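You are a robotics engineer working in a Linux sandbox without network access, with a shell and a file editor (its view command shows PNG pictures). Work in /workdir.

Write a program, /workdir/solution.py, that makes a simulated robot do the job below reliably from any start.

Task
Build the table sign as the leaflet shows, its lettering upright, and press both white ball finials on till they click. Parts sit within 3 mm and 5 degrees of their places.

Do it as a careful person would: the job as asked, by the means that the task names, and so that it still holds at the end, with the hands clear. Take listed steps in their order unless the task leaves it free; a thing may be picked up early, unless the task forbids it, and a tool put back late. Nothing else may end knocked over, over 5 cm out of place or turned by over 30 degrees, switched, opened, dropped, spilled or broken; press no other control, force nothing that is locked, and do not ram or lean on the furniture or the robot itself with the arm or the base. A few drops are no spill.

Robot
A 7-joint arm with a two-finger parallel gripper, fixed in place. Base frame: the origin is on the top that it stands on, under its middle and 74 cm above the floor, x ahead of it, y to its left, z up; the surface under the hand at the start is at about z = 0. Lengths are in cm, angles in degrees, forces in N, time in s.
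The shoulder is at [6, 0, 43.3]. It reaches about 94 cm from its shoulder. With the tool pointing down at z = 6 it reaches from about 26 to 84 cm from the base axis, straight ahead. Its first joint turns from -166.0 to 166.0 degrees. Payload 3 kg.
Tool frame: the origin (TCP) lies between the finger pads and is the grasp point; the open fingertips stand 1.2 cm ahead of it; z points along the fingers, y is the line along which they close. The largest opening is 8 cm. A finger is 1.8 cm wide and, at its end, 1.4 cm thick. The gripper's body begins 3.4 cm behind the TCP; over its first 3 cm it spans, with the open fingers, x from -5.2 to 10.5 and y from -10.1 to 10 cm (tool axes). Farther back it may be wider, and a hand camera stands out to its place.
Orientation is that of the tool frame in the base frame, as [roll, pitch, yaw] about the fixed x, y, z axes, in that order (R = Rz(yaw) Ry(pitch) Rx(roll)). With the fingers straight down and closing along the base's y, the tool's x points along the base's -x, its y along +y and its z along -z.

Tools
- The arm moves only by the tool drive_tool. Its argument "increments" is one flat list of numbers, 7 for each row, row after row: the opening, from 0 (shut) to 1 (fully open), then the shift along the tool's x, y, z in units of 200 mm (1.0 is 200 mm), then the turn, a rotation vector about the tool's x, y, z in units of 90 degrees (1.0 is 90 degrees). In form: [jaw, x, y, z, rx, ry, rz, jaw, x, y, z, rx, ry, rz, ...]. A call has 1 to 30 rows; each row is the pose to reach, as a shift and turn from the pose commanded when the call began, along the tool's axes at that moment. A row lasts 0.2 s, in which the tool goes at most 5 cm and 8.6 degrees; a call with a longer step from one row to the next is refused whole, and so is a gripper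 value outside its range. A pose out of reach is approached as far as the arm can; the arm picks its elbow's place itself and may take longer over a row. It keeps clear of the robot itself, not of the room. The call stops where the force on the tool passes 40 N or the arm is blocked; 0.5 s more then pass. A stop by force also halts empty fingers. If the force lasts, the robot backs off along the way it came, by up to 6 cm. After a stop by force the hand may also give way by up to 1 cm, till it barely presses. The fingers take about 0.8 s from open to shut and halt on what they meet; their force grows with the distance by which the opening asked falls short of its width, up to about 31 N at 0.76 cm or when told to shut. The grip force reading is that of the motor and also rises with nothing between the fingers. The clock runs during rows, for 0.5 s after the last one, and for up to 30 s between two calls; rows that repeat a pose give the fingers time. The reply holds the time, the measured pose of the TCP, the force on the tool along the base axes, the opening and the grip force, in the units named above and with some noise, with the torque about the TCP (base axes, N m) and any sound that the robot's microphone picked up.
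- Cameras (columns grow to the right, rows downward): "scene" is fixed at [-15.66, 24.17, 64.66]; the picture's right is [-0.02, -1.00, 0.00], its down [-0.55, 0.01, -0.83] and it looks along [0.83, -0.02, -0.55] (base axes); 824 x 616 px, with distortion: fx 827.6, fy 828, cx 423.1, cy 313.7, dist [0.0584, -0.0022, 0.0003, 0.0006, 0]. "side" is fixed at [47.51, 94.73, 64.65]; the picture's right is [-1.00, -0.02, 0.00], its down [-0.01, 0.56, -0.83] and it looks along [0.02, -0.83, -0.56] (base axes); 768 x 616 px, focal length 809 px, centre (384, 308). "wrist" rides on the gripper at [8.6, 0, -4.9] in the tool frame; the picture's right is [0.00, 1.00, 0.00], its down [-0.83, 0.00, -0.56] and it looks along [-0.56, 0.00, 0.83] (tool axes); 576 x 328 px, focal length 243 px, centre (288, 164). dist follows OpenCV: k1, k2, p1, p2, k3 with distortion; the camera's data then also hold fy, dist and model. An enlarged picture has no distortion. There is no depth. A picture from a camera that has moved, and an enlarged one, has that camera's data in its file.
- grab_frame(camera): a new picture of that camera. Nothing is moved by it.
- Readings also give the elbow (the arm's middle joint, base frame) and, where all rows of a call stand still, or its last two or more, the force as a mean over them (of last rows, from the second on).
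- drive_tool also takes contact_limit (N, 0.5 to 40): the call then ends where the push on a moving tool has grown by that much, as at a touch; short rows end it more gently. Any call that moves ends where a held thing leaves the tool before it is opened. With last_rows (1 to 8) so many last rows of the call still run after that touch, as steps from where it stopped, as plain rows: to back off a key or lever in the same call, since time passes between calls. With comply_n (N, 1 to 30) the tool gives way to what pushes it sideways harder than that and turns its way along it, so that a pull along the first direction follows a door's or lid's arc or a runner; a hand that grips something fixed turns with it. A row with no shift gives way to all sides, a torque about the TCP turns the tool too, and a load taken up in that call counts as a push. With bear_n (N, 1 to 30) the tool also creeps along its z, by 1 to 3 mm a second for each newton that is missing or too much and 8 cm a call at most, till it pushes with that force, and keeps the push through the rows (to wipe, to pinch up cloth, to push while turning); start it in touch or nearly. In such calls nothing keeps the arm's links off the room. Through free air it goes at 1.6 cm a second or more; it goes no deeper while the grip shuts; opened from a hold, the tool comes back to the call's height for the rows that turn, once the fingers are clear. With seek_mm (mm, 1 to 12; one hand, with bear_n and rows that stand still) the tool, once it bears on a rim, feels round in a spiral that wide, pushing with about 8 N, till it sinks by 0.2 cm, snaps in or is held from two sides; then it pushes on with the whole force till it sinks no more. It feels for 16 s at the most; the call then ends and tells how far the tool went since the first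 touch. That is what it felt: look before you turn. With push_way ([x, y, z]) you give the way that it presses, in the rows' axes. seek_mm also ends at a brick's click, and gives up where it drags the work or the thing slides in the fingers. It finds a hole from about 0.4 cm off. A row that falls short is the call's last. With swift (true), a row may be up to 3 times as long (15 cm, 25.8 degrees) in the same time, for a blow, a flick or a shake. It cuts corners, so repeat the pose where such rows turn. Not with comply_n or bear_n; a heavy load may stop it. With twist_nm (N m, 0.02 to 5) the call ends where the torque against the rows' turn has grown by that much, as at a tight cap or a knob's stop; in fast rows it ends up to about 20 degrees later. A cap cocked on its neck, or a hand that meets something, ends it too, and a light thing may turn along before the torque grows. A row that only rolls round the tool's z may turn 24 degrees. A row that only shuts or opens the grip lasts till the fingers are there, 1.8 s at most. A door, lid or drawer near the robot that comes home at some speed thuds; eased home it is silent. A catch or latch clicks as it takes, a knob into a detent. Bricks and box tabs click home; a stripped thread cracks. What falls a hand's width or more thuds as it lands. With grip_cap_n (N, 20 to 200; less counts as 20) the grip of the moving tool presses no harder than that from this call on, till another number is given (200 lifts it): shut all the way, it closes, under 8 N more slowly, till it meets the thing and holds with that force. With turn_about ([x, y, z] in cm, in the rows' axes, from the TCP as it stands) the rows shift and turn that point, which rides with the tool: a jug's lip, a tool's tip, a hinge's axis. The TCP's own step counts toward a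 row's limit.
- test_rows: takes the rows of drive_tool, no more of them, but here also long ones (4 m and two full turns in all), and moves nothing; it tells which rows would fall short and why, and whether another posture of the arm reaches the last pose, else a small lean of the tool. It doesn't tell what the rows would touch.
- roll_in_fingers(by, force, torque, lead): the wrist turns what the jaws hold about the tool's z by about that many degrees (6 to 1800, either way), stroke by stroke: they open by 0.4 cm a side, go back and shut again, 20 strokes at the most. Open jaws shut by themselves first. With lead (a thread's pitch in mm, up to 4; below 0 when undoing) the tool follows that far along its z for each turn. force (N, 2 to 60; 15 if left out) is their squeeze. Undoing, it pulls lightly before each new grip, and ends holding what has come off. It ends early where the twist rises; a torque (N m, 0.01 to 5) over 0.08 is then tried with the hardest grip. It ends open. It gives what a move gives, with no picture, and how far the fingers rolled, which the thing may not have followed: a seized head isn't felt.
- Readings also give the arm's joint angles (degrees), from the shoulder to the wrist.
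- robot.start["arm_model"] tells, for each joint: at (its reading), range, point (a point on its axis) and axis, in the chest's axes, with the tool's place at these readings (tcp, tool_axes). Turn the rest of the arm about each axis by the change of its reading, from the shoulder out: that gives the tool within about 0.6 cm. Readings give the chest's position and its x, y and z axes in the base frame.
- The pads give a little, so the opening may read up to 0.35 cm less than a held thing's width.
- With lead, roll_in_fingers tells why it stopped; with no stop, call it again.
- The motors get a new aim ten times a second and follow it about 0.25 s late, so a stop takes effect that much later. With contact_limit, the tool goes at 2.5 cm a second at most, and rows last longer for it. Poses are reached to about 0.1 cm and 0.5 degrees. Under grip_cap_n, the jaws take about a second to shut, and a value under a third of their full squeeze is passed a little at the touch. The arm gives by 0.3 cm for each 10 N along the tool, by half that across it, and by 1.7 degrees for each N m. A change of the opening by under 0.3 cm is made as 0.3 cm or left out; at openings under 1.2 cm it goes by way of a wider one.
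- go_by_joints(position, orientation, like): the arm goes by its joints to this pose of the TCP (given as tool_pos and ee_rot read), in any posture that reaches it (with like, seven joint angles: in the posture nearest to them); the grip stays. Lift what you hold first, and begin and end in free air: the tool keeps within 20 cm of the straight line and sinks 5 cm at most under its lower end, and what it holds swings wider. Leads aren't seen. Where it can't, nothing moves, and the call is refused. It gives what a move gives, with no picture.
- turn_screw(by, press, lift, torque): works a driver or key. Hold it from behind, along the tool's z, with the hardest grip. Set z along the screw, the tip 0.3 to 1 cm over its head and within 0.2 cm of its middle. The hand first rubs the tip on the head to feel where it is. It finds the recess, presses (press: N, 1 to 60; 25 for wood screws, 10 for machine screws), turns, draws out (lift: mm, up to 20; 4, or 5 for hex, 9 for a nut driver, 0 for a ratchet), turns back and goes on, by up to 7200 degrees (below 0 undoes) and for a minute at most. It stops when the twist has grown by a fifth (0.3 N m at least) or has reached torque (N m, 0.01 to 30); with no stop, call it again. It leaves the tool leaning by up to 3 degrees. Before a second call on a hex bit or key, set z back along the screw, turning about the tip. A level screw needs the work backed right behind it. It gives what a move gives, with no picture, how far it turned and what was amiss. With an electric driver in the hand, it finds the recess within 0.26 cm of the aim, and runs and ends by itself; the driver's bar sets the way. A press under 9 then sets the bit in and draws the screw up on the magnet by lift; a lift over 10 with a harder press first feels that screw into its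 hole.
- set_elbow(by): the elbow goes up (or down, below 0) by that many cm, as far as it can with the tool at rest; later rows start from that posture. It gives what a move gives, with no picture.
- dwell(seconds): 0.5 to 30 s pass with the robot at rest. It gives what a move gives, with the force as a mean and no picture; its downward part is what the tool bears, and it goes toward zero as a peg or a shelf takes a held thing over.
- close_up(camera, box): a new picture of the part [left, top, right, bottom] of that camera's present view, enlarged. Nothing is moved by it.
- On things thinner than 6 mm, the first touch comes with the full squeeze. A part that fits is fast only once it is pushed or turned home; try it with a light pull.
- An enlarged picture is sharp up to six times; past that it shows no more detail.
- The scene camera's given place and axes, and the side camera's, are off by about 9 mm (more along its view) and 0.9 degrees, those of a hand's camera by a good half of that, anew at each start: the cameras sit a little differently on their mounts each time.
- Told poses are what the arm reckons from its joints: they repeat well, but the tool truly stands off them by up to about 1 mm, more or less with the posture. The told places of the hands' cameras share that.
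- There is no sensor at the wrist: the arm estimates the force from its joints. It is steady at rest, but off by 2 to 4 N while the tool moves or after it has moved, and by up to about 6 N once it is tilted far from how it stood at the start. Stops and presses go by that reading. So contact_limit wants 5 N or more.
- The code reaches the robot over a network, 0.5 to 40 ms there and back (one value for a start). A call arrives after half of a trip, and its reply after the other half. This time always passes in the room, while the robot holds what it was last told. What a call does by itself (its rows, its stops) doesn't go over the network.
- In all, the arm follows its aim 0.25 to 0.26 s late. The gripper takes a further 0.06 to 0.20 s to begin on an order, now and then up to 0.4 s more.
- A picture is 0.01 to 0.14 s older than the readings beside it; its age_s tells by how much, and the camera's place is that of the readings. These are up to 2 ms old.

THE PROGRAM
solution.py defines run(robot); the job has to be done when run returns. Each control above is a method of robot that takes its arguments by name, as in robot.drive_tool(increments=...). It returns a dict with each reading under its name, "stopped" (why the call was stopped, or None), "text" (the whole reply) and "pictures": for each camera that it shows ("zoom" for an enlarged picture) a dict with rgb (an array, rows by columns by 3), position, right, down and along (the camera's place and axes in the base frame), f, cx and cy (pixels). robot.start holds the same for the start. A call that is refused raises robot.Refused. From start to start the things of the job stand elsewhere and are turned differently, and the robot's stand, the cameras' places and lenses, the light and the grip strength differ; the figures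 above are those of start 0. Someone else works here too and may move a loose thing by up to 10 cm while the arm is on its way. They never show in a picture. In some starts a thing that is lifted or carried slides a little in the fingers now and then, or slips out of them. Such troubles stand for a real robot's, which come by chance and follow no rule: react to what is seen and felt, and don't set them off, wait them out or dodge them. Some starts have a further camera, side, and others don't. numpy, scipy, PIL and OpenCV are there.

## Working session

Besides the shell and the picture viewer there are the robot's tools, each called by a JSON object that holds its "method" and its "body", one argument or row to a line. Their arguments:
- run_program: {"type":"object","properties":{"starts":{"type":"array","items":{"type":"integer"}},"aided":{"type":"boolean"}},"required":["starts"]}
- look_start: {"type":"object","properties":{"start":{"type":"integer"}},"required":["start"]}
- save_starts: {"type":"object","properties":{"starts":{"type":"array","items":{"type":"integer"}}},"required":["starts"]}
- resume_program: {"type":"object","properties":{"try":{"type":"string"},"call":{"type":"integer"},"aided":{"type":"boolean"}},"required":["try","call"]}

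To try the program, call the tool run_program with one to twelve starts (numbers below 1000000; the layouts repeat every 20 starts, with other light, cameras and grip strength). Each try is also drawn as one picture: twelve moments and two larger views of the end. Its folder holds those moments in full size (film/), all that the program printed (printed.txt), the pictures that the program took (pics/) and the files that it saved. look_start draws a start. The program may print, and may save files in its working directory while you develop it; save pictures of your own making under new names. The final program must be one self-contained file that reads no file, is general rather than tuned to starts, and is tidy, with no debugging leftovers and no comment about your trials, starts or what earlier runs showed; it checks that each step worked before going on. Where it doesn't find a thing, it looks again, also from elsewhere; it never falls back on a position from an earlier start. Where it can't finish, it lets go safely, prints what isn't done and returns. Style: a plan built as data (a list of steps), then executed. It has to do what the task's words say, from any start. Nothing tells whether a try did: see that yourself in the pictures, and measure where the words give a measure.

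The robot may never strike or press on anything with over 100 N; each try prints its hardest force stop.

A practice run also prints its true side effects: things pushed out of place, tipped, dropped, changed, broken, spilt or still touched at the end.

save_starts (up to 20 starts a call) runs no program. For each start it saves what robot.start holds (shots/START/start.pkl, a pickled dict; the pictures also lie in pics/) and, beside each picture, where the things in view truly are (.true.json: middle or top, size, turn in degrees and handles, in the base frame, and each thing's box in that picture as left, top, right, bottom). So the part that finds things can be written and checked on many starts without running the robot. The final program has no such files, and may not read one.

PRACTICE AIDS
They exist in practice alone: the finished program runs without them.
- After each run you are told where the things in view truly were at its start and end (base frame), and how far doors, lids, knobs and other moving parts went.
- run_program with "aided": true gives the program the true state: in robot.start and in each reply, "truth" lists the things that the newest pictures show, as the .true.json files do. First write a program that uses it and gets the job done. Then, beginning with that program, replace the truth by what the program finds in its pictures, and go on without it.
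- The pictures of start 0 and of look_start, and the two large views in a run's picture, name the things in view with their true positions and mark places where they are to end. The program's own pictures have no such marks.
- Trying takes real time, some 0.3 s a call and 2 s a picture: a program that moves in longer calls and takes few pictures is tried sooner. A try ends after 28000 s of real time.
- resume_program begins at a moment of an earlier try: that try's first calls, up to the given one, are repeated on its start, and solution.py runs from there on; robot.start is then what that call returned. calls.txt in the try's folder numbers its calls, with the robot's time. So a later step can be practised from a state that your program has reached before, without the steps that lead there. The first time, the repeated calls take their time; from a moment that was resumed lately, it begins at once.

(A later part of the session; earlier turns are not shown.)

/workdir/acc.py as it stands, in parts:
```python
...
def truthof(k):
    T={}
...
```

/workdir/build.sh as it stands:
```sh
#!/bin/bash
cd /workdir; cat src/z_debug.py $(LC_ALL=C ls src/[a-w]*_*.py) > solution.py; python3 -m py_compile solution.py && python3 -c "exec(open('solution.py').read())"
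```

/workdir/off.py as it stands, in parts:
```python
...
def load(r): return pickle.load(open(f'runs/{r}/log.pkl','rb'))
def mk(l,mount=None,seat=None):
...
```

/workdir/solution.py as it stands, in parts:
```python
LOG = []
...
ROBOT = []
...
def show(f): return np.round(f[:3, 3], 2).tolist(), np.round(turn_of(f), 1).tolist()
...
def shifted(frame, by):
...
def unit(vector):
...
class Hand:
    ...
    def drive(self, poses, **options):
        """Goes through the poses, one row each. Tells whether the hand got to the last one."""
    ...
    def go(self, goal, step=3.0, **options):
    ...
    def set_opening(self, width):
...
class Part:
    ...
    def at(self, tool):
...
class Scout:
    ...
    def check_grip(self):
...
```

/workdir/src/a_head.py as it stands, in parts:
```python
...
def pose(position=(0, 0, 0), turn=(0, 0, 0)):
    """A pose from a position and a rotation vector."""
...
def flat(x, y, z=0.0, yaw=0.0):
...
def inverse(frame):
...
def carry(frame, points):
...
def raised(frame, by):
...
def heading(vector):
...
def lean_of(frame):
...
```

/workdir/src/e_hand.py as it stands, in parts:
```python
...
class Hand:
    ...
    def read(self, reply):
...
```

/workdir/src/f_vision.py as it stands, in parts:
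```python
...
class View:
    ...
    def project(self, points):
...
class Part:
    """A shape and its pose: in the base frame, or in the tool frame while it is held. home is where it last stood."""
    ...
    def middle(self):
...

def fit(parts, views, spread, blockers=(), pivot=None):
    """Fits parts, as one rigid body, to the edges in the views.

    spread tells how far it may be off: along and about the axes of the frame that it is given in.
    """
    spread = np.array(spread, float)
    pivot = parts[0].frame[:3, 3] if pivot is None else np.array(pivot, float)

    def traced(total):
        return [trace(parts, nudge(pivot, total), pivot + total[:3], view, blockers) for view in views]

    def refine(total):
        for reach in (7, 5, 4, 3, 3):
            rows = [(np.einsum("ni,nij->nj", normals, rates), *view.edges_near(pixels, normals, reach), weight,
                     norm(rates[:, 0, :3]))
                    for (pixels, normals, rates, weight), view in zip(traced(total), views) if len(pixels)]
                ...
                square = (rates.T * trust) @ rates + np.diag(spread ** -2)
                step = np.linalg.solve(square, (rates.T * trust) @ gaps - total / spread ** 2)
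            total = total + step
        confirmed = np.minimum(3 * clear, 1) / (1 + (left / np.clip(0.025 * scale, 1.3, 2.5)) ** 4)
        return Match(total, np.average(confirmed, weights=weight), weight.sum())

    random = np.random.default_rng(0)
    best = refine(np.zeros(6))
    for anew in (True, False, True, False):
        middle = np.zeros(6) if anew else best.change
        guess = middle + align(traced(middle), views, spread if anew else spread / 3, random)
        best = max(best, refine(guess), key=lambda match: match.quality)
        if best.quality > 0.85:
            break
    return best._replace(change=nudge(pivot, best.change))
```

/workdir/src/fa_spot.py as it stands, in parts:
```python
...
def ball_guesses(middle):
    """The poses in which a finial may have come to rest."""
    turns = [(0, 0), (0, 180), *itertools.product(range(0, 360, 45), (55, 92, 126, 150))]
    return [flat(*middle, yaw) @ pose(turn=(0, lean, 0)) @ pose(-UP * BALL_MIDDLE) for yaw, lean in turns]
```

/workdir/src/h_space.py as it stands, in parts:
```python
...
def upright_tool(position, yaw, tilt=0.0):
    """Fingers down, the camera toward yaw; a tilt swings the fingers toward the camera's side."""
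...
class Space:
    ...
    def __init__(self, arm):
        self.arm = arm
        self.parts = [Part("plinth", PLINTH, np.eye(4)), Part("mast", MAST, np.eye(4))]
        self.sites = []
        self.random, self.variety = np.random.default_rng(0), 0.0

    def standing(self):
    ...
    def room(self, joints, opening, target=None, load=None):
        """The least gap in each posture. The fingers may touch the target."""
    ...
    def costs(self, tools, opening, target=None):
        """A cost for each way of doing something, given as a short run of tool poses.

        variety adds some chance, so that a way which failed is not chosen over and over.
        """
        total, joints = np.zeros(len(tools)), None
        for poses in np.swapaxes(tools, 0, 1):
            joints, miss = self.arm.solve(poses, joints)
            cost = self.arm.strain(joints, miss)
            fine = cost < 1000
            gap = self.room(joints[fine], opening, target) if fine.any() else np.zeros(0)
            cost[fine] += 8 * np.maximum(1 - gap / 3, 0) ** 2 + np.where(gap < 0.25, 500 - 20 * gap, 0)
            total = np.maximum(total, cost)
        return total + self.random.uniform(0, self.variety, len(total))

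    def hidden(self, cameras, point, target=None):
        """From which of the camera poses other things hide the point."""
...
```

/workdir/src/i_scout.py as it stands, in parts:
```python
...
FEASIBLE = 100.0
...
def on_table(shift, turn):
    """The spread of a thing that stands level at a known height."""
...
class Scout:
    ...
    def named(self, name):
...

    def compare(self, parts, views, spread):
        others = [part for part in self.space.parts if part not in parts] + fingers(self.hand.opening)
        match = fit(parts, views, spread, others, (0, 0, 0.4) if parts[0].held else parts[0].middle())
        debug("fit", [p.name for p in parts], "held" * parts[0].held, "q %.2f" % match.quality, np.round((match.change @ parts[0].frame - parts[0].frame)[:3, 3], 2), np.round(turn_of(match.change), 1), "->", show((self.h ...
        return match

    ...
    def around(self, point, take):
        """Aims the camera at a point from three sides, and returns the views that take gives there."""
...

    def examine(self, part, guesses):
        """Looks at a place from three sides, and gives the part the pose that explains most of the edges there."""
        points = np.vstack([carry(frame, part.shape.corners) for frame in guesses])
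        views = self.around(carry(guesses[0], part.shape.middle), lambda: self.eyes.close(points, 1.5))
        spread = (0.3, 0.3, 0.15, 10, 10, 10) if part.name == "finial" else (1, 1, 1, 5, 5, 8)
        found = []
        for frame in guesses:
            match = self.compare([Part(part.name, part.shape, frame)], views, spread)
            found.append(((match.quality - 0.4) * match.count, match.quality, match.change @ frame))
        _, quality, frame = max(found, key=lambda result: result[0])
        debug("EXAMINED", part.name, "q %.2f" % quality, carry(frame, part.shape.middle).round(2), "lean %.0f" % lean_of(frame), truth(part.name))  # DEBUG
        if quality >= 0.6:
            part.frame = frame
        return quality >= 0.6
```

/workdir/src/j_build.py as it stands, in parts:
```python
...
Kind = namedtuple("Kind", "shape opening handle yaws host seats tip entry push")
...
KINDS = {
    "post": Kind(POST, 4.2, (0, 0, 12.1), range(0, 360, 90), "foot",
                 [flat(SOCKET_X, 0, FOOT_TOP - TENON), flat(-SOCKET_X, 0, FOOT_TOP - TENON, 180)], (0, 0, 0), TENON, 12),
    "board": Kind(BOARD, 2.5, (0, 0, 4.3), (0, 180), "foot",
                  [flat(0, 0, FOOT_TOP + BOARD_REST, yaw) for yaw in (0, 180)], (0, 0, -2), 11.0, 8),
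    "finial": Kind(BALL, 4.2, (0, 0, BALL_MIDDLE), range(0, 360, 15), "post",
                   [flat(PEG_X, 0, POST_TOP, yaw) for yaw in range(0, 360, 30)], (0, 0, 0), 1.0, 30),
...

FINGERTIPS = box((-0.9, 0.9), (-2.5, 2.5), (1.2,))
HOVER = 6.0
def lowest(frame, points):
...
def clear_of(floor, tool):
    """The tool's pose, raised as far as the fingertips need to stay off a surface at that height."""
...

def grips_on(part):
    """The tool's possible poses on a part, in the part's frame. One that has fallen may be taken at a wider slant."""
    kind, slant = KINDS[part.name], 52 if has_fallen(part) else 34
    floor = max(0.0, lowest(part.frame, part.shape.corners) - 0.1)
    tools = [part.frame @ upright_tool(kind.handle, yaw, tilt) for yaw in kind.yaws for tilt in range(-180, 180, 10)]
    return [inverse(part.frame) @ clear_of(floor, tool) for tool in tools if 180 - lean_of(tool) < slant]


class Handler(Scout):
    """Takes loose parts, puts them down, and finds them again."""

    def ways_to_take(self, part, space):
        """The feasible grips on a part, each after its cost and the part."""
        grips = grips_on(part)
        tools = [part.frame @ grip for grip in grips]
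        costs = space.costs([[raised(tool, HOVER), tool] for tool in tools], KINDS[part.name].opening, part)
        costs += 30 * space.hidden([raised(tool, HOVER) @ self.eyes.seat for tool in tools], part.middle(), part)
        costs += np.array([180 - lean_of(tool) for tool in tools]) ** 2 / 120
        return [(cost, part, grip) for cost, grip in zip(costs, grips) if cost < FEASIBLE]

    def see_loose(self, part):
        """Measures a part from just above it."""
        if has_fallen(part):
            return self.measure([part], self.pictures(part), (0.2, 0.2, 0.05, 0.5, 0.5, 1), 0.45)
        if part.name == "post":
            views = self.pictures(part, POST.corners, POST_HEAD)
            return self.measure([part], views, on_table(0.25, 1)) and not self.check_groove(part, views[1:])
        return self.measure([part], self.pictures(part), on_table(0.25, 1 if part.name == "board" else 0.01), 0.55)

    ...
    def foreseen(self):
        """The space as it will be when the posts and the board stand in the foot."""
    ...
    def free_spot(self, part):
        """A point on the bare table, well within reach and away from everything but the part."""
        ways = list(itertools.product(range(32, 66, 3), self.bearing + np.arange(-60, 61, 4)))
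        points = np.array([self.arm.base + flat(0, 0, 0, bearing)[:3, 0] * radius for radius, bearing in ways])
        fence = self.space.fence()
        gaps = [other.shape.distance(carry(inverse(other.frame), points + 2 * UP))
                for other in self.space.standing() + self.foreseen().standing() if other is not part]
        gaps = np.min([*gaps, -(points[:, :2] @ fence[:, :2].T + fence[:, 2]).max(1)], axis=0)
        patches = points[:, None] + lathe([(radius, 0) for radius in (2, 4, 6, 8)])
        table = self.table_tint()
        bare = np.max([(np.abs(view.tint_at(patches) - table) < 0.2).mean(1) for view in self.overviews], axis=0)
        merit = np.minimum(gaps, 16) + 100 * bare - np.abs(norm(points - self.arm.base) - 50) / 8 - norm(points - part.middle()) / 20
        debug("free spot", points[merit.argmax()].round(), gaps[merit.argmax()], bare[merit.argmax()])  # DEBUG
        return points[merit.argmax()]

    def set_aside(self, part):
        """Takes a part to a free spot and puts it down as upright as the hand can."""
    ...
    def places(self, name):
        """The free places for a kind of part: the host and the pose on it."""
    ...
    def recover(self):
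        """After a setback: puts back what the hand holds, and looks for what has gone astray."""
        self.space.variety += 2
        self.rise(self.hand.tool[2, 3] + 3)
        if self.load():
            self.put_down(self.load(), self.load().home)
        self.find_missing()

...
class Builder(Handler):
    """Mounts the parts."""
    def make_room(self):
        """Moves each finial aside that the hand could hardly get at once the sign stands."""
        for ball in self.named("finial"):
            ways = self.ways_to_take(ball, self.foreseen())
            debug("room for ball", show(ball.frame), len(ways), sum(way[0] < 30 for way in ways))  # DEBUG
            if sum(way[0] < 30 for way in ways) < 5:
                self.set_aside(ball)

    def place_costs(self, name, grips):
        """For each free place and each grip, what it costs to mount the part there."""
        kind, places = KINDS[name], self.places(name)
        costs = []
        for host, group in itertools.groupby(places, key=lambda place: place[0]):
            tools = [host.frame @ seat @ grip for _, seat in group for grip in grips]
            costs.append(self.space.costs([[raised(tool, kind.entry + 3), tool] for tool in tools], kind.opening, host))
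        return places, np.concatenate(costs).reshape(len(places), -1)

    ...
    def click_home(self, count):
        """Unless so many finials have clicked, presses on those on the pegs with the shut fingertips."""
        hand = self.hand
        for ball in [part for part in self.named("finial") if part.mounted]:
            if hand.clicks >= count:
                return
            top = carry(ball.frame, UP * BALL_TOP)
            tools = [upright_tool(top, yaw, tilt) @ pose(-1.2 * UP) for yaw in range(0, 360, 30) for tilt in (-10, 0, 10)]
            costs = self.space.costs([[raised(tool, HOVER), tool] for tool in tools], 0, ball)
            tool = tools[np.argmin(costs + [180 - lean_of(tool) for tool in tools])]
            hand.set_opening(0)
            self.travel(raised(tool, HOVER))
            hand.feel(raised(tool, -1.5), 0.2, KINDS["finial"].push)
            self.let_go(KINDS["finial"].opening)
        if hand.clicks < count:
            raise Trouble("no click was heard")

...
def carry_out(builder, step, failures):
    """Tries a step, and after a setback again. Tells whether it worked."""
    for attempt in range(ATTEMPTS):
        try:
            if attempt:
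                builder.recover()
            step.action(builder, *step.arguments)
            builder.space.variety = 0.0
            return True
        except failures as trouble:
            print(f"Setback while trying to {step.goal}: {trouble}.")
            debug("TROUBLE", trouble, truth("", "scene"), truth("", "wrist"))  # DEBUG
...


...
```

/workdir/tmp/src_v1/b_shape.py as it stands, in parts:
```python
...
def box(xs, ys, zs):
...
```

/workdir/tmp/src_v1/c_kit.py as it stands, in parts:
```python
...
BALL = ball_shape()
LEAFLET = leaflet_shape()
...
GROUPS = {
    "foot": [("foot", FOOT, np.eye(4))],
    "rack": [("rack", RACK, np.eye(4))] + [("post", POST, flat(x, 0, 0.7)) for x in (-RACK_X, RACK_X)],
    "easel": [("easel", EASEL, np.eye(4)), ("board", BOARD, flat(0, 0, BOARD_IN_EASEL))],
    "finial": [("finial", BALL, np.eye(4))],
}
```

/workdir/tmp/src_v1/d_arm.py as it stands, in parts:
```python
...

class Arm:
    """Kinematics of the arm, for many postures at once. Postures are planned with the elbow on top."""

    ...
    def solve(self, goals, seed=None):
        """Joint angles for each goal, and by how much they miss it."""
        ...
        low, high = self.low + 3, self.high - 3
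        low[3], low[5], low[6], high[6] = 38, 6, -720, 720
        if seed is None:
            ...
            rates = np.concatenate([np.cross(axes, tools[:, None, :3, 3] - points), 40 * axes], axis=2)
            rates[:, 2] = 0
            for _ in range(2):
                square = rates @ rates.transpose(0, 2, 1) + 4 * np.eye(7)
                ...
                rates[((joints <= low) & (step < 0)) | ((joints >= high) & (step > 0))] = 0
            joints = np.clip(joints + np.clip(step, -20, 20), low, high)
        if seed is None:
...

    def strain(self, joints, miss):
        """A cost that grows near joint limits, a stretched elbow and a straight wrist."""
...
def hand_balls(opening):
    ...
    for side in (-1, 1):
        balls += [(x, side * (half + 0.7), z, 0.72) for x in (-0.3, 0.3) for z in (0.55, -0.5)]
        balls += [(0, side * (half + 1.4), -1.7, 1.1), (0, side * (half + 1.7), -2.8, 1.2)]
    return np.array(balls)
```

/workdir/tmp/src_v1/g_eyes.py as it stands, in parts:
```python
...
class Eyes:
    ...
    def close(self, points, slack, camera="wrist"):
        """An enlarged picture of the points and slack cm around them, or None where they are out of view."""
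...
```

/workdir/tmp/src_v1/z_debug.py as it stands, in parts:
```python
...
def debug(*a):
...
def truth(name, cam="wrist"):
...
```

View /workdir/tmp/m.png

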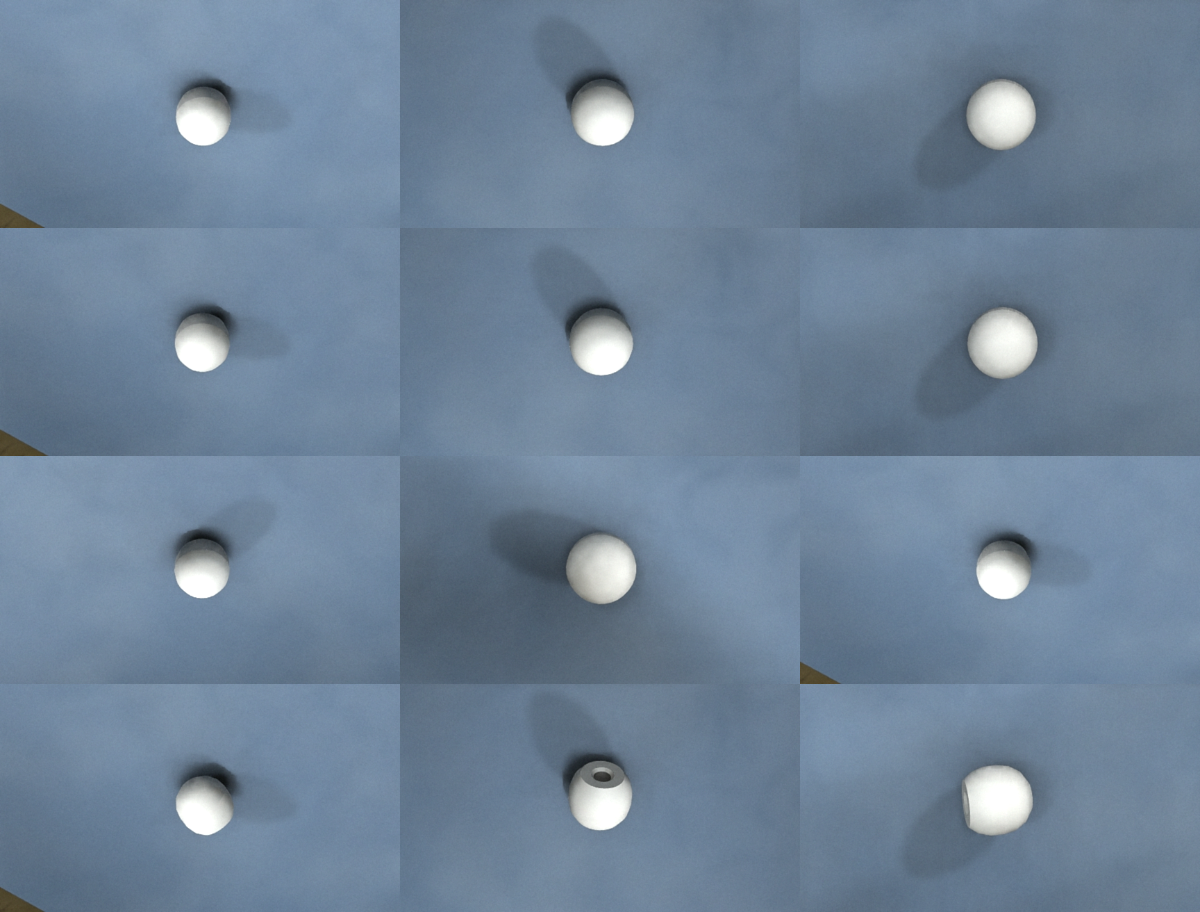

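```bash
cd /workdir && cat > t5.py <<'E'
exec(open('/workdir/off.py').read())
import time,sys
from multiprocessing import Pool
cv2.setNumThreads(1)
def arounds(r): 
    L=load(r); return L,[i for i,l in enumerate(L) if l['tag']=='around']
L6,I6=arounds('015_start6'); L15,I15=arounds('015_start15')
C=[([L6[i] for i in I6[3*k:3*k+3]],c,t) for k,(c,t) in enumerate([((-0.45,37.5),0),((-0.45,37.5),0),((-0.25,37.5),0),((-0.5,37.5),101),((-0.5,37.3),101),((-0.6,37.4),101),((-0.6,37.4),101),((-0.6,37.4),101),((19.3,-0.9),-1)])]
C.append(([L15[i] for i in I15[3:6]],(2.23,42.0),147))
for r,i0,c,t in [('014_start3',14,(25.1,56.0),180),('014_start3',27,(24.8,58.2),101),('014_start7',14,(18.9,-41.2),180),('014_start7',27,(30.0,-49.6),0),('014_start14',17,(-2.4,54.9),0)]:
    C.append(([l for l in load(r)[i0:i0+9] if l['tag'].startswith('drop') and l['picture']['f']>300],c,t))
def register(frame,views):
    part=Part('f',BALL,frame); m=part.middle()
    for v in views:
        ch=fit([part],[v],on_table(0.3,0.01),(),m).change
        v.centre=v.centre+v.project(carry(ch,m))-v.project(m)
def job(k):
    ls,c,t=C[k]; views=[mk(l) for l in ls]; t0=time.time()
    G=ball_guesses(np.r_[c,1.1]); register(G[0],views); res=[]
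    for g in G:
        p=Part('f',BALL,g); m=fit([p],views,(0.06,0.06,0.06,10,10,10),(),p.middle()); res.append((m.quality,m.count,m.change@g))
    out='%d true %d: up q %.2f n%d lean %.0f |'%(k,t,res[0][0],res[0][1],lean_of(res[0][2]))
    res.sort(key=lambda r:-(r[0]-0.4)*r[1])
    for q,n,f in res[:4]:
        register(f,views); p=Part('f',BALL,f); m=fit([p],views,(0.03,0.03,0.03,4,4,4),(),p.middle())
        out+=' %.0f: %.2f n%d -> %.0f %.2f;'%(lean_of(f),q,n,lean_of(m.change@f),m.quality)
    return out+' %.0fs'%(time.time()-t0)
if __name__=='__main__':
    print(os.cpu_count())
    with Pool(min(8,os.cpu_count())) as p:
        for o in p.imap(job,range(len(C))): print(o,flush=True)
E
OMP_NUM_THREADS=1 OPENBLAS_NUM_THREADS=1 timeout 570 python3 t5.py
```

```text
2
0 true 0: up q 0.91 n172 lean 1 | 1: 0.91 n172 -> 1 0.91; 5: 0.86 n173 -> 3 0.91; 13: 0.83 n175 -> 10 0.86; 22: 0.77 n171 -> 19 0.78; 154s
1 true 0: up q 0.90 n172 lean 2 | 2: 0.90 n172 -> 2 0.90; 4: 0.89 n172 -> 3 0.91; 14: 0.81 n175 -> 10 0.85; 12: 0.80 n169 -> 6 0.86; 126s
2 true 0: up q 0.90 n176 lean 3 | 3: 0.90 n176 -> 3 0.90; 11: 0.79 n178 -> 4 0.86; 22: 0.80 n170 -> 20 0.81; 28: 0.77 n169 -> 27 0.77; 144s
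3 true 101: up q 0.62 n171 lean 2 | 101: 0.64 n273 -> 101 0.83; 101: 0.63 n272 -> 101 0.83; 101: 0.57 n271 -> 101 0.82; 38: 0.65 n170 -> 36 0.70; 148s
4 true 101: up q 0.62 n171 lean 3 | 101: 0.68 n272 -> 101 0.82; 102: 0.67 n272 -> 101 0.82; 3: 0.62 n171 -> 4 0.63; 64: 0.61 n174 -> 67 0.72; 135s
5 true 101: up q 0.62 n171 lean 2 | 101: 0.64 n272 -> 101 0.81; 102: 0.63 n271 -> 101 0.83; 47: 0.65 n175 -> 48 0.74; 33: 0.65 n171 -> 33 0.70; 148s
6 true 101: up q 0.63 n175 lean 6 | 103: 0.63 n277 -> 101 0.85; 104: 0.58 n322 -> 101 0.84; 6: 0.63 n175 -> 7 0.64; 84: 0.60 n176 -> 83 0.68; 125s
```

```bash
cd /workdir && python3 - <<'E'
def sub(p,a,b):
    s=open(p).read(); assert s.count(a)==1,(p,a); open(p,'w').write(s.replace(a,b))
sub('src/f_vision.py','def fit(parts, views, spread, blockers=(), pivot=None):','def fit(parts, views, spread, blockers, pivot, search=True):')
sub('src/f_vision.py','''along and about the axes of the frame that it is given in.
''','''along and about the axes of the frame that it is given in.
    Without search, only the edges right beside its own are tried, which is quick.
''')
sub('src/f_vision.py','''    pivot = parts[0].frame[:3, 3] if pivot is None else np.array(pivot, float)
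''','''    pivot = np.array(pivot, float)
''')
sub('src/f_vision.py','for anew in (True, False, True, False):','for anew in (True, False, True, False) if search else ():')
sub('src/fa_spot.py','itertools.product(range(0, 360, 45), (55, 92, 126, 150))','itertools.product(range(0, 360, 20), (55, 80, 101, 126, 147))')
s=open('t5.py').read()
s=s.replace("(0.06,0.06,0.06,10,10,10),(),p.middle())","(0.06,0.06,0.06,6,6,6),(),p.middle(),False)").replace("res[:4]","res[:3]")
open('t5.py','w').write(s)
E
OMP_NUM_THREADS=1 OPENBLAS_NUM_THREADS=1 timeout 570 python3 t5.py
```

```text
2
0 true 0: up q 0.91 n172 lean 1 | 1: 0.91 n172 -> 1 0.91; 48: 0.70 n168 -> 47 0.71; 50: 0.69 n169 -> 50 0.69; 18s
1 true 0: up q 0.90 n172 lean 1 | 1: 0.90 n172 -> 1 0.90; 46: 0.72 n168 -> 45 0.72; 51: 0.69 n166 -> 51 0.73; 17s
2 true 0: up q 0.90 n176 lean 2 | 2: 0.90 n176 -> 3 0.90; 49: 0.70 n174 -> 47 0.69; 52: 0.68 n173 -> 52 0.71; 20s
3 true 101: up q 0.61 n171 lean 2 | 101: 0.63 n271 -> 101 0.83; 101: 0.58 n272 -> 100 0.82; 52: 0.64 n176 -> 50 0.72; 27s
4 true 101: up q 0.62 n172 lean 3 | 101: 0.66 n272 -> 101 0.83; 101: 0.65 n273 -> 101 0.83; 3: 0.62 n172 -> 3 0.63; 25s
5 true 101: up q 0.62 n171 lean 2 | 101: 0.63 n271 -> 101 0.83; 101: 0.59 n271 -> 101 0.83; 79: 0.57 n226 -> 77 0.67; 25s
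6 true 101: up q 0.61 n174 lean 2 | 102: 0.62 n276 -> 101 0.84; 2: 0.61 n174 -> 5 0.63; 105: 0.53 n280 -> 101 0.82; 28s
7 true 101: up q 0.62 n172 lean 2 | 101: 0.63 n271 -> 101 0.84; 101: 0.62 n272 -> 101 0.85; 78: 0.60 n224 -> 78 0.70; 25s
8 true -1: up q 0.00 n0 lean 0 | 0: 0.00 n0 -> 0 0.00; 180: 0.00 n0 -> 180 0.00; 55: 0.00 n0 -> 55 0.00; 2s
9 true 147: up q 0.72 n179 lean 16 | 147: 0.86 n361 -> 147 0.89; 147: 0.86 n361 -> 147 0.89; 147: 0.86 n359 -> 147 0.89; 18s
10 true 180: up q 0.98 n143 lean 0 | 179: 0.84 n365 -> 179 0.85; 0: 0.98 n143 -> 1 0.98; 50: 0.75 n183 -> 49 0.76; 20s
11 true 101: up q 0.71 n143 lean 1 | 101: 0.75 n306 -> 101 0.76; 101: 0.75 n307 -> 101 0.76; 99: 0.67 n309 -> 101 0.75; 33s
12 true 180: up q 0.97 n150 lean 3 | 180: 0.82 n366 -> 180 0.83; 3: 0.97 n150 -> 3 0.97; 57: 0.77 n178 -> 57 0.77; 23s
13 true 0: up q 0.95 n147 lean 2 | 2: 0.95 n147 -> 2 0.96; 55: 0.80 n178 -> 55 0.81; 55: 0.80 n179 -> 54 0.81; 17s
14 true 0: up q 0.95 n145 lean 3 | 3: 0.95 n145 -> 3 0.95; 53: 0.81 n180 -> 53 0.83; 50: 0.80 n181 -> 50 0.82; 18s
```

```bash
cd /workdir && cat > sub.py <<'E'
def sub(p,a,b):
    s=open(p).read(); assert s.count(a)==1,(p,a,s.count(a)); open(p,'w').write(s.replace(a,b))
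def cut(p,a,b,new):
    s=open(p).read(); i=s.index(a); j=len(s) if b is None else s.index(b,i); open(p,'w').write(s[:i]+new+s[j:])
E
python3 - <<'E'
from sub import *
cut('src/d_arm.py','        balls += [(x, side * (half + 0.7)','    return np.array(balls)','''        balls += [(x, side * (half + y), z, 0.42) for x in (-0.5, 0.5) for y in (0.4, 1.05) for z in (0.8, 0)]
        balls += [(x, side * (half + y), z, 0.7) for x in (-0.35, 0.35) for y, z in ((1.35, -1.2), (1.7, -2.4), (2.3, -2.8))]
''')
I='src/i_scout.py'; J='src/j_build.py'
sub(I,'def compare(self, parts, views, spread):','def compare(self, parts, views, spread, search=True):')
sub(I,'else parts[0].middle())','else parts[0].middle(), search)')
sub(I,'        debug("fit", [p.name','        search and debug("fit", [p.name')
cut(I,'    def examine(',None,'''    def register(self, part, views):
        """Takes out each view's small error of aim, so that all show the part where it is thought to be."""
        for view in views:
            change = self.compare([part], [view], on_table(0.3, 0.01)).change
            view.centre = view.centre + view.project(carry(change, part.middle())) - view.project(part.middle())

    def examine(self, part, guesses):
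        """Looks at a place from three sides, and gives the part the pose that explains most of the edges there."""
        def rate(guess, spread, search):
            match = self.compare([guess], views, spread, search)
            guess.frame = match.change @ guess.frame
            return (match.quality - 0.45) * match.count, match.quality

        guesses = [Part(part.name, part.shape, frame) for frame in guesses]
        points = np.vstack([carry(guess.frame, part.shape.corners) for guess in guesses])
        views = self.around(guesses[0].middle(), lambda: self.eyes.close(points, 1.5))
        if part.name == "finial":
            self.register(guesses[0], views)
            guesses.sort(key=lambda guess: rate(guess, (0.06, 0.06, 0.06, 6, 6, 6), False))
        else:
            guesses.sort(key=lambda guess: rate(guess, (1, 1, 1, 5, 5, 8), True))
        ratings = {}
        for guess in guesses[-3:]:
            self.register(guess, views)
            ratings[guess] = rate(guess, (0.05, 0.05, 0.05, 3, 3, 3), True)
        best = max(ratings, key=ratings.get)
        debug("EXAMINED", part.name, "q %.2f" % ratings[best][1], best.middle().round(2), "lean %.0f" % lean_of(best.frame), [(round(lean_of(g.frame)), round(r[0])) for g, r in ratings.items()], truth(part.name))  # DEBUG
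        if ratings[best][1] >= 0.7:
            part.frame = best.frame
        return ratings[best][1] >= 0.7
''')
sub(J,'"finial": Kind(BALL, 4.2,','"finial": Kind(BALL, 3.6,')
sub(J,'FINGERTIPS = box((-0.9, 0.9), (-2.5, 2.5), (1.2,))','FINGERTIPS = box((-0.9, 0.9), (-3.5, 3.5), (1.2,))')
cut(J,'def grips_on(part):','class Handler','''def slant_of(tool):
    return 180 - lean_of(tool)


def grips_on(part):
    """The tool's poses that close the fingers on a part along a level line, each with what it costs to hold it so.

    A finial is taken alike however it lies, and also off the pads' middle, which helps beside a block.
    """
    kind, frame, asides = KINDS[part.name], part.frame, [0]
    if part.name == "finial":
        frame, asides = pose(part.middle() - kind.handle), [0, -0.35, 0.35]
    floor = max(0.0, lowest(part.frame, part.shape.corners) - 0.1)
    for yaw, tilt, aside in itertools.product(kind.yaws, range(-180, 180, 10), asides):
        tool = frame @ upright_tool(kind.handle, yaw, tilt) @ pose((aside, 0, 0))
        if slant_of(tool) < 52 and abs(tool[2, 1]) < 0.2:
            tool = clear_of(floor, tool)
            off = carry(inverse(tool) @ frame, kind.handle)
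            if abs(off[0]) < 0.55 and off[2] < 0.8:
                yield tool, slant_of(tool) ** 2 / 120 + 10 * abs(aside)


''')
cut(J,'        grips = grips_on(part)','    def see_loose','''        ways = list(grips_on(part))
        if not ways:
            return []
        tools, costs = zip(*ways)
        costs += space.costs([[raised(tool, HOVER), tool] for tool in tools], KINDS[part.name].opening, part)
        costs += 30 * space.hidden([raised(tool, HOVER) @ self.eyes.seat for tool in tools], part.middle(), part)
        return [(cost, part, inverse(part.frame) @ tool) for cost, tool in zip(costs, tools) if cost < FEASIBLE]

''')
sub(J,'[180 - lean_of(tool) for tool in tools])]','[slant_of(tool) for tool in tools])]')
sub(J,'for radius in (2, 4, 6, 8)]','for radius in (2, 5, 8, 11)]')
E
cat > acc2.py <<'E'
exec(open('/workdir/acc.py').read().split("if __name__")[0])
class R: pass
def world(k):
    r=R(); r.start=pickle.load(open(f'shots/{k}/start.pkl','rb')); T=truthof(k); b=Builder(r); sp=b.space; get=lambda n:[t for t in T if n in t['name']]
    f=get('foot')[0]; F=flat(*f['centre'][:2],0,f['yaw'])
    P=get('post'); c=get('chalk')[0]; Rk=flat(*np.mean([p['centre'][:2] for p in P],0),0,P[0]['yaw']); E=flat(*c['centre'][:2],0,c['yaw'])
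    for n,fr in (('foot',F),('rack',Rk),('easel',E)): sp.parts+=[Part(l,s,fr@p) for l,s,p in GROUPS[n]]; sp.sites.append(fr[:2,3])
    for t in get('finial'): sp.parts.append(Part('finial',BALL,flat(*t['centre'][:2]))); sp.sites.append(np.array(t['centre'][:2]))
    sp.parts+=[Part('leaflet',LEAFLET,flat(*t['centre'][:2],0,t['yaw'])) for t in get('leaflet')]
    return b
if __name__=='__main__':
  for k in range(20):
    b=world(k); out=[]; t0=time.time()
    for ball in b.named('finial'):
        o=[]
        for sp in (b.space,b.foreseen()):
            w=b.ways_to_take(ball,sp); o.append('%d/%.0f'%(sum(x[0]<30 for x in w),min([x[0] for x in w],default=999)))
        out.append((ball.frame[:2,3].tolist(),o))
    print(k,out,'%.1f'%(time.time()-t0),flush=True)
E
python3 acc2.py
```

```text
0 [([39.9, 17.5], ['273/3', '251/3']), ([67.5, 28.8], ['134/1', '284/0'])] 6.8
1 [([45.1, 19.5], ['96/3', '68/6']), ([33.4, 29.9], ['278/3', '261/3'])] 6.6
2 [([10.9, -29.5], ['64/6', '164/5']), ([26.5, -10.5], ['147/6', '44/8'])] 6.0
3 [([14.3, 40.9], ['271/3', '296/3']), ([22.1, 47.6], ['242/1', '270/1'])] 5.8
4 [([68.1, 33.2], ['17/8', '84/1']), ([44.6, 7.3], ['23/10', '139/5'])] 6.4
5 [([19.1, 69.6], ['30/7', '59/3']), ([24.7, 30.8], ['100/5', '235/4'])] 6.5
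6 [([16.8, 29.8], ['32/7', '0/999']), ([28.7, 31.2], ['17/8', '53/6'])] 7.8
7 [([6.0, -28.6], ['301/4', '309/4']), ([32.5, -45.0], ['311/1', '276/1'])] 5.6
8 [([34.1, -11.5], ['11/8', '40/7']), ([27.2, -1.5], ['20/8', '122/7'])] 6.4
9 [([28.8, 7.5], ['178/6', '81/6']), ([47.9, 5.2], ['18/9', '18/8'])] 6.7
10 [([39.4, 32.0], ['22/6', '26/6']), ([12.3, 58.2], ['1/15', '51/4'])] 6.6
11 [([36.6, 38.2], ['79/1', '214/1']), ([6.1, 44.2], ['300/2', '295/2'])] 6.3
12 [([38.3, 27.7], ['204/2', '251/2']), ([28.4, 64.8], ['167/1', '322/0'])] 6.1
13 [([21.3, 67.1], ['1/29', '30/3']), ([6.2, 55.1], ['328/1', '308/1'])] 6.3
14 [([10.3, 80.2], ['0/999', '2/16']), ([1.4, 54.8], ['356/1', '343/1'])] 5.1
15 [([29.1, 47.8], ['260/1', '111/1']), ([-0.6, 45.0], ['201/2', '82/4'])] 6.4
16 [([4.5, 61.0], ['324/0', '321/0']), ([10.1, 46.5], ['236/1', '142/3'])] 6.1
17 [([19.7, 40.2], ['55/8', '229/3']), ([13.5, 56.0], ['297/1', '194/1'])] 7.3
18 [([16.7, 37.9], ['104/5', '151/5']), ([21.1, 38.6], ['18/10', '128/5'])] 7.1
19 [([32.4, 57.4], ['338/0', '366/0']), ([24.0, 36.3], ['0/999', '0/43'])] 6.0
```

```bash
cd /workdir && cat > t6.py <<'E'
exec(open('/workdir/acc2.py').read().split("if __name__=='__main__':\n  for k in range(20):\n    b=")[0])
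for k,i in ((19,1),(14,0),(6,0)):
    b=world(k); ball=b.named('finial')[i]; sp=b.foreseen()
    tools,c0=zip(*grips_on(ball)); tools=np.array(tools)
    j,miss=b.arm.solve(tools); st=b.arm.strain(j,miss); gap=sp.room(j,3.6,ball); hid=sp.hidden([raised(t,6)@b.eyes.seat for t in tools],ball.middle(),ball)
    print('layout',k)
    for n in np.argsort(-(np.minimum(gap,1)-(st>100)*.6))[:10]:
        t=tools[n]; gs={}
        for p in sp.standing():
            s2=copy.copy(sp); s2.parts=[p]; gs[p.name]=min(gs.get(p.name,99),s2.room(j[n:n+1],3.6,ball)[0])
        print('  yaw %4.0f tilt %3.0f off %s strain %.1f gap %.2f hid %d'%(heading(t[:3,0]),-np.degrees(np.arcsin(-t[2,0])),carry(inverse(t),ball.middle()).round(2),st[n],gap[n],hid[n]),j[n].round(),{a:round(g,1) for a,g in gs.items() if g<1.5})
E
python3 t6.py
```

```text
layout 19
  yaw   -0 tilt -10 off [0.42 0.   0.38] strain 2.3 gap 0.37 hid 1 [  70.   41.    0.  136.   59.   11. -169.] {'easel': np.float64(0.4)}
  yaw   -0 tilt -20 off [0.49 0.   0.4 ] strain 0.4 gap 0.15 hid 1 [  64.   41.    0.  134.   54.   22. -169.] {'easel': np.float64(0.1)}
  yaw  180 tilt  20 off [-0.49  0.    0.4 ] strain 0.4 gap 0.15 hid 0 [ 64.  41.   0. 134.  54.  22.  11.] {'easel': np.float64(0.1), 'post': np.float64(0.6)}
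  yaw   -0 tilt -10 off [0.08 0.   0.44] strain 2.3 gap 0.02 hid 1 [  69.   42.    0.  136.   58.   11. -168.] {'easel': np.float64(0.0)}
  yaw   -0 tilt -20 off [0.18 0.   0.51] strain 0.4 gap -0.16 hid 1 [  64.   41.    0.  134.   53.   23. -169.] {'easel': np.float64(-0.2)}
  yaw  180 tilt  20 off [-0.18  0.    0.51] strain 0.4 gap -0.16 hid 0 [ 64.  41.   0. 134.  53.  23.  11.] {'easel': np.float64(-0.2), 'post': np.float64(0.9)}
  yaw    0 tilt  10 off [-0.42  0.    0.38] strain 3.8 gap -0.24 hid 1 [ 55.  43.   0. 132. -96.   8. -29.] {'easel': np.float64(-0.1), 'post': np.float64(-0.2)}
  yaw   -0 tilt -10 off [-0.26  0.    0.5 ] strain 2.3 gap -0.32 hid 1 [  69.   42.    0.  136.   57.   11. -168.] {'easel': np.float64(-0.3)}
  yaw  180 tilt  10 off [0.26 0.   0.5 ] strain 2.3 gap -0.32 hid 0 [ 69.  42.   0. 136.  57.  11.  12.] {'easel': np.float64(-0.3), 'post': np.float64(-0.1), 'board': np.float64(1.2)}
  yaw  180 tilt  30 off [-0.3   0.    0.51] strain 0.3 gap -0.33 hid 0 [ 59.  42.   0. 130.  50.  34.  11.] {'easel': np.float64(-0.3)}
layout 14
  yaw  180 tilt -10 off [-0.26  0.    0.5 ] strain 1008.0 gap 1.01 hid 0 [ 89.  86.   0.  38. -12.  55.  96.] {'rack': np.float64(1.0)}
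  yaw  180 tilt  20 off [-0.18  0.    0.51] strain 1008.8 gap 1.08 hid 0 [83. 86.  0. 38. 23. 59. 71.] {'rack': np.float64(1.1)}
  yaw  180 tilt  10 off [-0.42  0.    0.38] strain 1008.2 gap 1.24 hid 0 [85. 86.  0. 38. 12. 56. 79.] {'rack': np.float64(1.2)}
  yaw  180 tilt   0 off [-0.35  0.    0.31] strain 1008.0 gap 1.25 hid 0 [87. 86.  0. 38.  0. 54. 87.] {'rack': np.float64(1.2)}
  yaw  180 tilt  20 off [-0.49  0.    0.4 ] strain 1008.7 gap 1.30 hid 0 [84. 86.  0. 38. 23. 59. 71.] {'rack': np.float64(1.3)}
  yaw    0 tilt  10 off [0.26 0.   0.5 ] strain 1007.9 gap 1.01 hid 0 [ 89.  86.   0.  38. -12.  55. -84.] {'rack': np.float64(1.0)}
  yaw    0 tilt   0 off [0.35 0.   0.31] strain 1008.0 gap 1.25 hid 0 [ 87.  86.   0.  38.   0.  54. -93.] {'rack': np.float64(1.2)}
  yaw   -0 tilt -10 off [0.42 0.   0.38] strain 1008.2 gap 1.24 hid 1 [  85.   86.    0.   38.   12.   56. -101.] {'rack': np.float64(1.2)}
  yaw   -0 tilt -10 off [0.08 0.   0.44] strain 1008.2 gap 0.95 hid 1 [  85.   86.    0.   38.   12.   56. -101.] {'rack': np.float64(0.9)}
  yaw  180 tilt  10 off [-0.08  0.    0.44] strain 1008.2 gap 0.95 hid 0 [85. 86.  0. 38. 12. 56. 79.] {'rack': np.float64(0.9)}
layout 6
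  yaw  180 tilt  40 off [-0.18  0.    0.63] strain 0.4 gap 0.16 hid 0 [ 60.  41.   0. 140.  60.  40.  -1.] {'foot': np.float64(0.2), 'post': np.float64(0.8), 'board': np.float64(0.2)}
  yaw  180 tilt  40 off [-0.39  0.    0.46] strain 0.5 gap 0.15 hid 0 [ 60.  41.   0. 140.  61.  40.  -1.] {'foot': np.float64(0.2), 'post': np.float64(0.5), 'board': np.float64(0.1)}
  yaw  165 tilt  40 off [-0.18  0.    0.63] strain 0.7 gap 0.08 hid 0 [ 58.  41.   0. 142.  76.  39.  -3.] {'plinth': np.float64(0.1), 'foot': np.float64(0.2)}
  yaw  180 tilt  30 off [-0.03  0.    0.67] strain 0.6 gap 0.05 hid 0 [ 65.  39.   0. 143.  68.  29.  -3.] {'foot': np.float64(0.8), 'post': np.float64(0.1), 'board': np.float64(0.1)}
  yaw   30 tilt  10 off [-0.42  0.    0.38] strain 5.1 gap -0.13 hid 0 [  64.   41.    0.  138. -143.    9.   -3.] {'plinth': np.float64(-0.1), 'post': np.float64(0.9)}
  yaw  165 tilt  40 off [-0.39  0.    0.46] strain 0.7 gap -0.18 hid 0 [ 59.  40.   0. 142.  77.  39.  -4.] {'plinth': np.float64(-0.2), 'foot': np.float64(0.2), 'board': np.float64(1.5)}
  yaw  180 tilt  30 off [-0.3   0.    0.51] strain 0.6 gap -0.23 hid 0 [ 66.  39.   0. 143.  69.  29.  -4.] {'plinth': np.float64(1.4), 'foot': np.float64(0.8), 'post': np.float64(-0.2), 'board': np.float64(-0.0)}
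  yaw   45 tilt -10 off [0.42 0.   0.38] strain 1012.6 gap 0.27 hid 0 [  82.   40.    0.  146.   70.    6. -214.] {'plinth': np.float64(1.0), 'foot': np.float64(0.3), 'post': np.float64(0.3), 'board': np.float64(1.1)}
  yaw   30 tilt   0 off [-0.35  0.    0.31] strain 1011.8 gap 0.24 hid 0 [ 80.  42.   0. 139. 119.   6. 111.] {'plinth': np.float64(0.2), 'post': np.float64(0.4)}
  yaw   45 tilt  10 off [-0.42  0.    0.38] strain 8.2 gap -0.38 hid 0 [  66.   41.    0.  137. -155.    8.   -4.] {'plinth': np.float64(-0.4)}
```

```bash
cd /workdir && python3 - <<'E'
from sub import *
sub('src/d_arm.py','low[3], low[5], low[6], high[6] = 38, 6, -720, 720','low[3], low[5], low[6], high[6] = 38, 8, -720, 720')
sub('src/d_arm.py','            rates[:, 2] = 0\n','            rates[:, 2] *= ELBOW_SWAY\n')
sub('src/d_arm.py','''            joints = np.clip(joints + np.clip(step''','''            step[:, 2] *= ELBOW_SWAY
            joints = np.clip(joints + np.clip(step''')
sub('src/d_arm.py','class Arm:','ELBOW_SWAY = 0.15\n"""How readily the elbow swings aside, against the other joints."""\n\n\nclass Arm:')
E
sed -i 's/np.minimum(gap,1)-(st>100)\*.6/np.minimum(gap,1)-(st>100)*9/; s/\[:10\]/[:8]/' t6.py; python3 t6.py
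```

```text
layout 19
  yaw    0 tilt   0 off [0.35 0.   0.31] strain 3.6 gap 0.57 hid 1 [ 39.  45.  11. 134. -80.   8. -53.] {'easel': np.float64(0.6)}
  yaw   -0 tilt -10 off [0.42 0.   0.38] strain 3.0 gap 0.37 hid 1 [  65.   41.    4.  137.   52.    8. -164.] {'easel': np.float64(0.4)}
  yaw    0 tilt   0 off [0.   0.   0.31] strain 3.6 gap 0.22 hid 1 [ 39.  45.  11. 134. -80.   8. -54.] {'easel': np.float64(0.2)}
  yaw  180 tilt  20 off [-0.49  0.    0.4 ] strain 0.5 gap 0.15 hid 0 [ 62.  41.   2. 134.  52.  21.  13.] {'easel': np.float64(0.1), 'post': np.float64(0.6)}
  yaw   -0 tilt -20 off [0.49 0.   0.4 ] strain 0.5 gap 0.15 hid 1 [  62.   41.    2.  134.   52.   21. -167.] {'easel': np.float64(0.1)}
  yaw   -0 tilt -10 off [0.08 0.   0.44] strain 2.9 gap 0.02 hid 1 [  64.   41.    4.  137.   51.    9. -164.] {'easel': np.float64(0.0)}
  yaw    0 tilt   0 off [-0.35  0.    0.31] strain 3.5 gap -0.13 hid 1 [ 39.  45.  11. 134. -79.   8. -55.] {'easel': np.float64(-0.1)}
  yaw   -0 tilt -20 off [0.18 0.   0.51] strain 0.4 gap -0.16 hid 1 [  62.   41.    2.  134.   51.   22. -167.] {'easel': np.float64(-0.2)}
layout 14
  yaw  135 tilt  30 off [-0.3   0.    0.51] strain 1.9 gap 0.34 hid 0 [84. 83.  2. 49. 40. 35. 98.] {'rack': np.float64(0.3)}
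  yaw  135 tilt  30 off [-0.03  0.    0.67] strain 1.5 gap 0.32 hid 0 [84. 83.  2. 50. 41. 34. 97.] {'rack': np.float64(0.3)}
  yaw  -60 tilt -20 off [0.49 0.   0.4 ] strain 2.0 gap 0.22 hid 0 [ 86.  84.   0.  48.  20.  33. -49.] {'rack': np.float64(0.2)}
  yaw  -45 tilt -20 off [-0.12  0.    0.62] strain 3.3 gap -0.01 hid 1 [ 85.  85.   0.  44.  23.  40. -67.] {'rack': np.float64(-0.0)}
  yaw  -60 tilt -20 off [0.18 0.   0.51] strain 1.5 gap -0.07 hid 0 [ 86.  83.   0.  50.  20.  32. -50.] {'rack': np.float64(-0.1)}
  yaw  -45 tilt -20 off [0.18 0.   0.51] strain 4.2 gap -0.17 hid 1 [ 85.  86.   0.  41.  23.  41. -66.] {'rack': np.float64(-0.2)}
  yaw  120 tilt  30 off [-0.3   0.    0.51] strain 3.4 gap -0.21 hid 0 [ 86.  81.   2.  56.  41.  23. 111.] {'rack': np.float64(-0.2)}
  yaw  -60 tilt -30 off [0.3  0.   0.51] strain 0.7 gap -0.21 hid 0 [ 86.  81.   2.  56.  41.  23. -69.] {'plinth': np.float64(-0.0), 'mast': np.float64(-0.0), 'foot': np.float64(-0.0), 'rack': np.float64(-0.2), 'easel': np.float64(-0.0), 'finial': np.float64(-0.0), 'post': np.float64(-0.0), 'board': np.float64(-0.0)}
layout 6
  yaw  -75 tilt   0 off [0.35 0.   0.31] strain 3.9 gap 1.05 hid 0 [ 100.   44.  -13.  141.  113.    9. -127.] {'plinth': np.float64(1.0), 'post': np.float64(1.3)}
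  yaw  -75 tilt   0 off [0.   0.   0.31] strain 3.9 gap 0.74 hid 0 [ 100.   44.  -13.  141.  114.   10. -128.] {'plinth': np.float64(0.7)}
  yaw   60 tilt   0 off [-0.35 -0.    0.31] strain 4.0 gap 0.62 hid 0 [100.  44. -13. 141. 113.   9.  98.] {'plinth': np.float64(0.7), 'post': np.float64(1.3), 'board': np.float64(0.6)}
  yaw   45 tilt   0 off [0.   0.   0.31] strain 6.9 gap 0.55 hid 0 [100.  44. -13. 141. 114.  10. 112.] {'plinth': np.float64(0.5)}
  yaw  -75 tilt   0 off [-0.35  0.    0.31] strain 3.9 gap 0.40 hid 0 [ 100.   44.  -13.  141.  115.   10. -130.] {'plinth': np.float64(0.4)}
  yaw   60 tilt   0 off [0.   0.   0.31] strain 4.0 gap 0.30 hid 0 [100.  44. -13. 141. 114.  10.  97.] {'plinth': np.float64(0.3), 'board': np.float64(0.9)}
  yaw   45 tilt   0 off [0.35 0.   0.31] strain 6.7 gap 0.30 hid 0 [101.  44. -13. 141. 115.  10. 111.] {'plinth': np.float64(0.3)}
  yaw  180 tilt  40 off [-0.18  0.    0.63] strain 0.4 gap 0.16 hid 0 [ 57.  41.   2. 140.  58.  38.   0.] {'foot': np.float64(0.2), 'post': np.float64(0.8), 'board': np.float64(0.2)}
```

```bash
cd /workdir && python3 - <<'E'
from sub import *
J='src/j_build.py'; H='src/h_space.py'
sub(J,'''    A finial is taken alike however it lies, and also off the pads' middle, which helps beside a block.
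    """
    kind, frame, asides = KINDS[part.name], part.frame, [0]
    if part.name == "finial":
        frame, asides = pose(part.middle() - kind.handle), [0, -0.35, 0.35]
''','''    A finial is taken alike however it lies, and also a little askew, which helps in tight places.
    """
    kind, frame, skews = KINDS[part.name], part.frame, [(np.eye(4), 0)]
    if part.name == "finial":
        frame = pose(part.middle() - kind.handle)
        skews += [(skew, 5) for way in (-1, 1) for skew in (pose((0.35 * way, 0, 0)), pose(turn=(5 * way, 0, 0)))]
''')
sub(J,'''    for yaw, tilt, aside in itertools.product(kind.yaws, range(-180, 180, 10), asides):
        tool = frame @ upright_tool(kind.handle, yaw, tilt) @ pose((aside, 0, 0))
''','''    for yaw, tilt, (skew, cost) in itertools.product(kind.yaws, range(-180, 180, 10), skews):
        tool = frame @ upright_tool(kind.handle, yaw, tilt) @ skew
''')
sub(J,'yield tool, slant_of(tool) ** 2 / 120 + 10 * abs(aside)','yield tool, cost + slant_of(tool) ** 2 / 120')
cut(J,'            ways = self.ways_to_take(ball, self.foreseen())','    def place_costs','''            later = len(self.ways_to_take(ball, self.foreseen()))
            debug("room for ball", show(ball.frame), later)  # DEBUG
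            if later < 25 and len(self.ways_to_take(ball, self.space)) > 2 * later + 5:
                self.set_aside(ball)

''')
sub(H,'self.random, self.variety = np.random.default_rng(0), 0.0','self.random, self.setbacks = np.random.default_rng(0), 0')
sub(H,'        variety adds some chance, so that a way which failed is not chosen over and over.','        After setbacks, tighter ways count too, and some chance keeps one that failed from being chosen again.')
sub(H,'np.where(gap < 0.25, 500 - 20 * gap, 0)','np.where(gap < 0.25 - 0.07 * self.setbacks, 500, 0)')
sub(H,'self.random.uniform(0, self.variety, len(total))','self.random.uniform(0, 2 * self.setbacks, len(total))')
sub(J,'        self.space.variety += 2\n','')
sub(J,'''        try:
            if attempt:
                builder.recover()
            step.action(builder, *step.arguments)
            builder.space.variety = 0.0
''','''        builder.space.setbacks = attempt
        try:
            if attempt:
                builder.recover()
            step.action(builder, *step.arguments)
''')
E
python3 t6.py | grep -A8 "layout 14" | cut -c1-130
cat > x8.py <<'E'

# deliberate drops, to practise the recovery
DROPS = {"post": 1, "finial": 1}
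_bring = Builder.bring
def bring(self, part):
    if DROPS.get(part.name):
        DROPS[part.name] -= 1
        rnd = np.random.default_rng(int(abs(ROBOT[0].start["tool_pos"][0]) * 100) + len(LOG))
        hand = self.hand
        way = (self.named("foot")[0].frame[:3, 3] - part.home[:3, 3]) * (1, 1, 0)
        low = lowest(part.at(hand.tool), part.shape.corners)
        hand.go(raised(hand.aim, 20 - low))
        hand.go(shifted(hand.aim, way * rnd.uniform(0.1, 0.6)))
        hand.go(hand.aim @ pose(turn=(0, rnd.uniform(-9, 9), 0)))
        v = unit(way) * 1.5
        hand.jaw = 0.4
        hand.drive([shifted(hand.aim, v * k) for k in (1, 2, 3)])
        hand.set_opening(0)
        ROBOT[0].dwell(seconds=1.5)
        debug("DROPPED", truth(part.name, "scene"))
        self.check_grip()
    return _bring(self, part)
Builder.bring = bring
E
./build.sh; cat x8.py >> solution.py
```

```text
layout 14
  yaw  150 tilt  20 off [-0.28 -0.07  0.77] strain 3.8 gap 0.98 hid 0 [85. 86.  0. 43. 24. 41. 99.] {'rack': np.float64(1.0)}
  yaw  135 tilt  30 off [-0.43  0.06  0.74] strain 4.7 gap 0.49 hid 0 [ 83.  87.   2.  41.  38.  44. 100.] {'rack': np.float64(0.5
  yaw  150 tilt  30 off [-0.43 -0.06  0.74] strain 2.5 gap 0.49 hid 0 [83. 84.  2. 46. 40. 39. 85.] {'rack': np.float64(0.5)}
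  yaw  135 tilt  30 off [-0.43 -0.06  0.74] strain 0.8 gap 0.46 hid 0 [85. 81.  2. 55. 42. 27. 96.] {'rack': np.float64(0.5)}
  yaw  135 tilt  30 off [-0.3   0.    0.51] strain 1.9 gap 0.34 hid 0 [84. 83.  2. 49. 40. 35. 98.] {'rack': np.float64(0.3)}
  yaw  135 tilt  30 off [-0.03  0.    0.67] strain 1.5 gap 0.32 hid 0 [84. 83.  2. 50. 41. 34. 97.] {'rack': np.float64(0.3)}
  yaw  -45 tilt -20 off [0.28 0.07 0.77] strain 1.2 gap 0.26 hid 0 [ 86.  82.   0.  51.  22.  32. -65.] {'rack': np.float64(0.3)}
  yaw  -60 tilt -20 off [0.49 0.   0.4 ] strain 2.0 gap 0.22 hid 0 [ 86.  84.   0.  48.  20.  33. -49.] {'rack': np.float64(0.2)}
```

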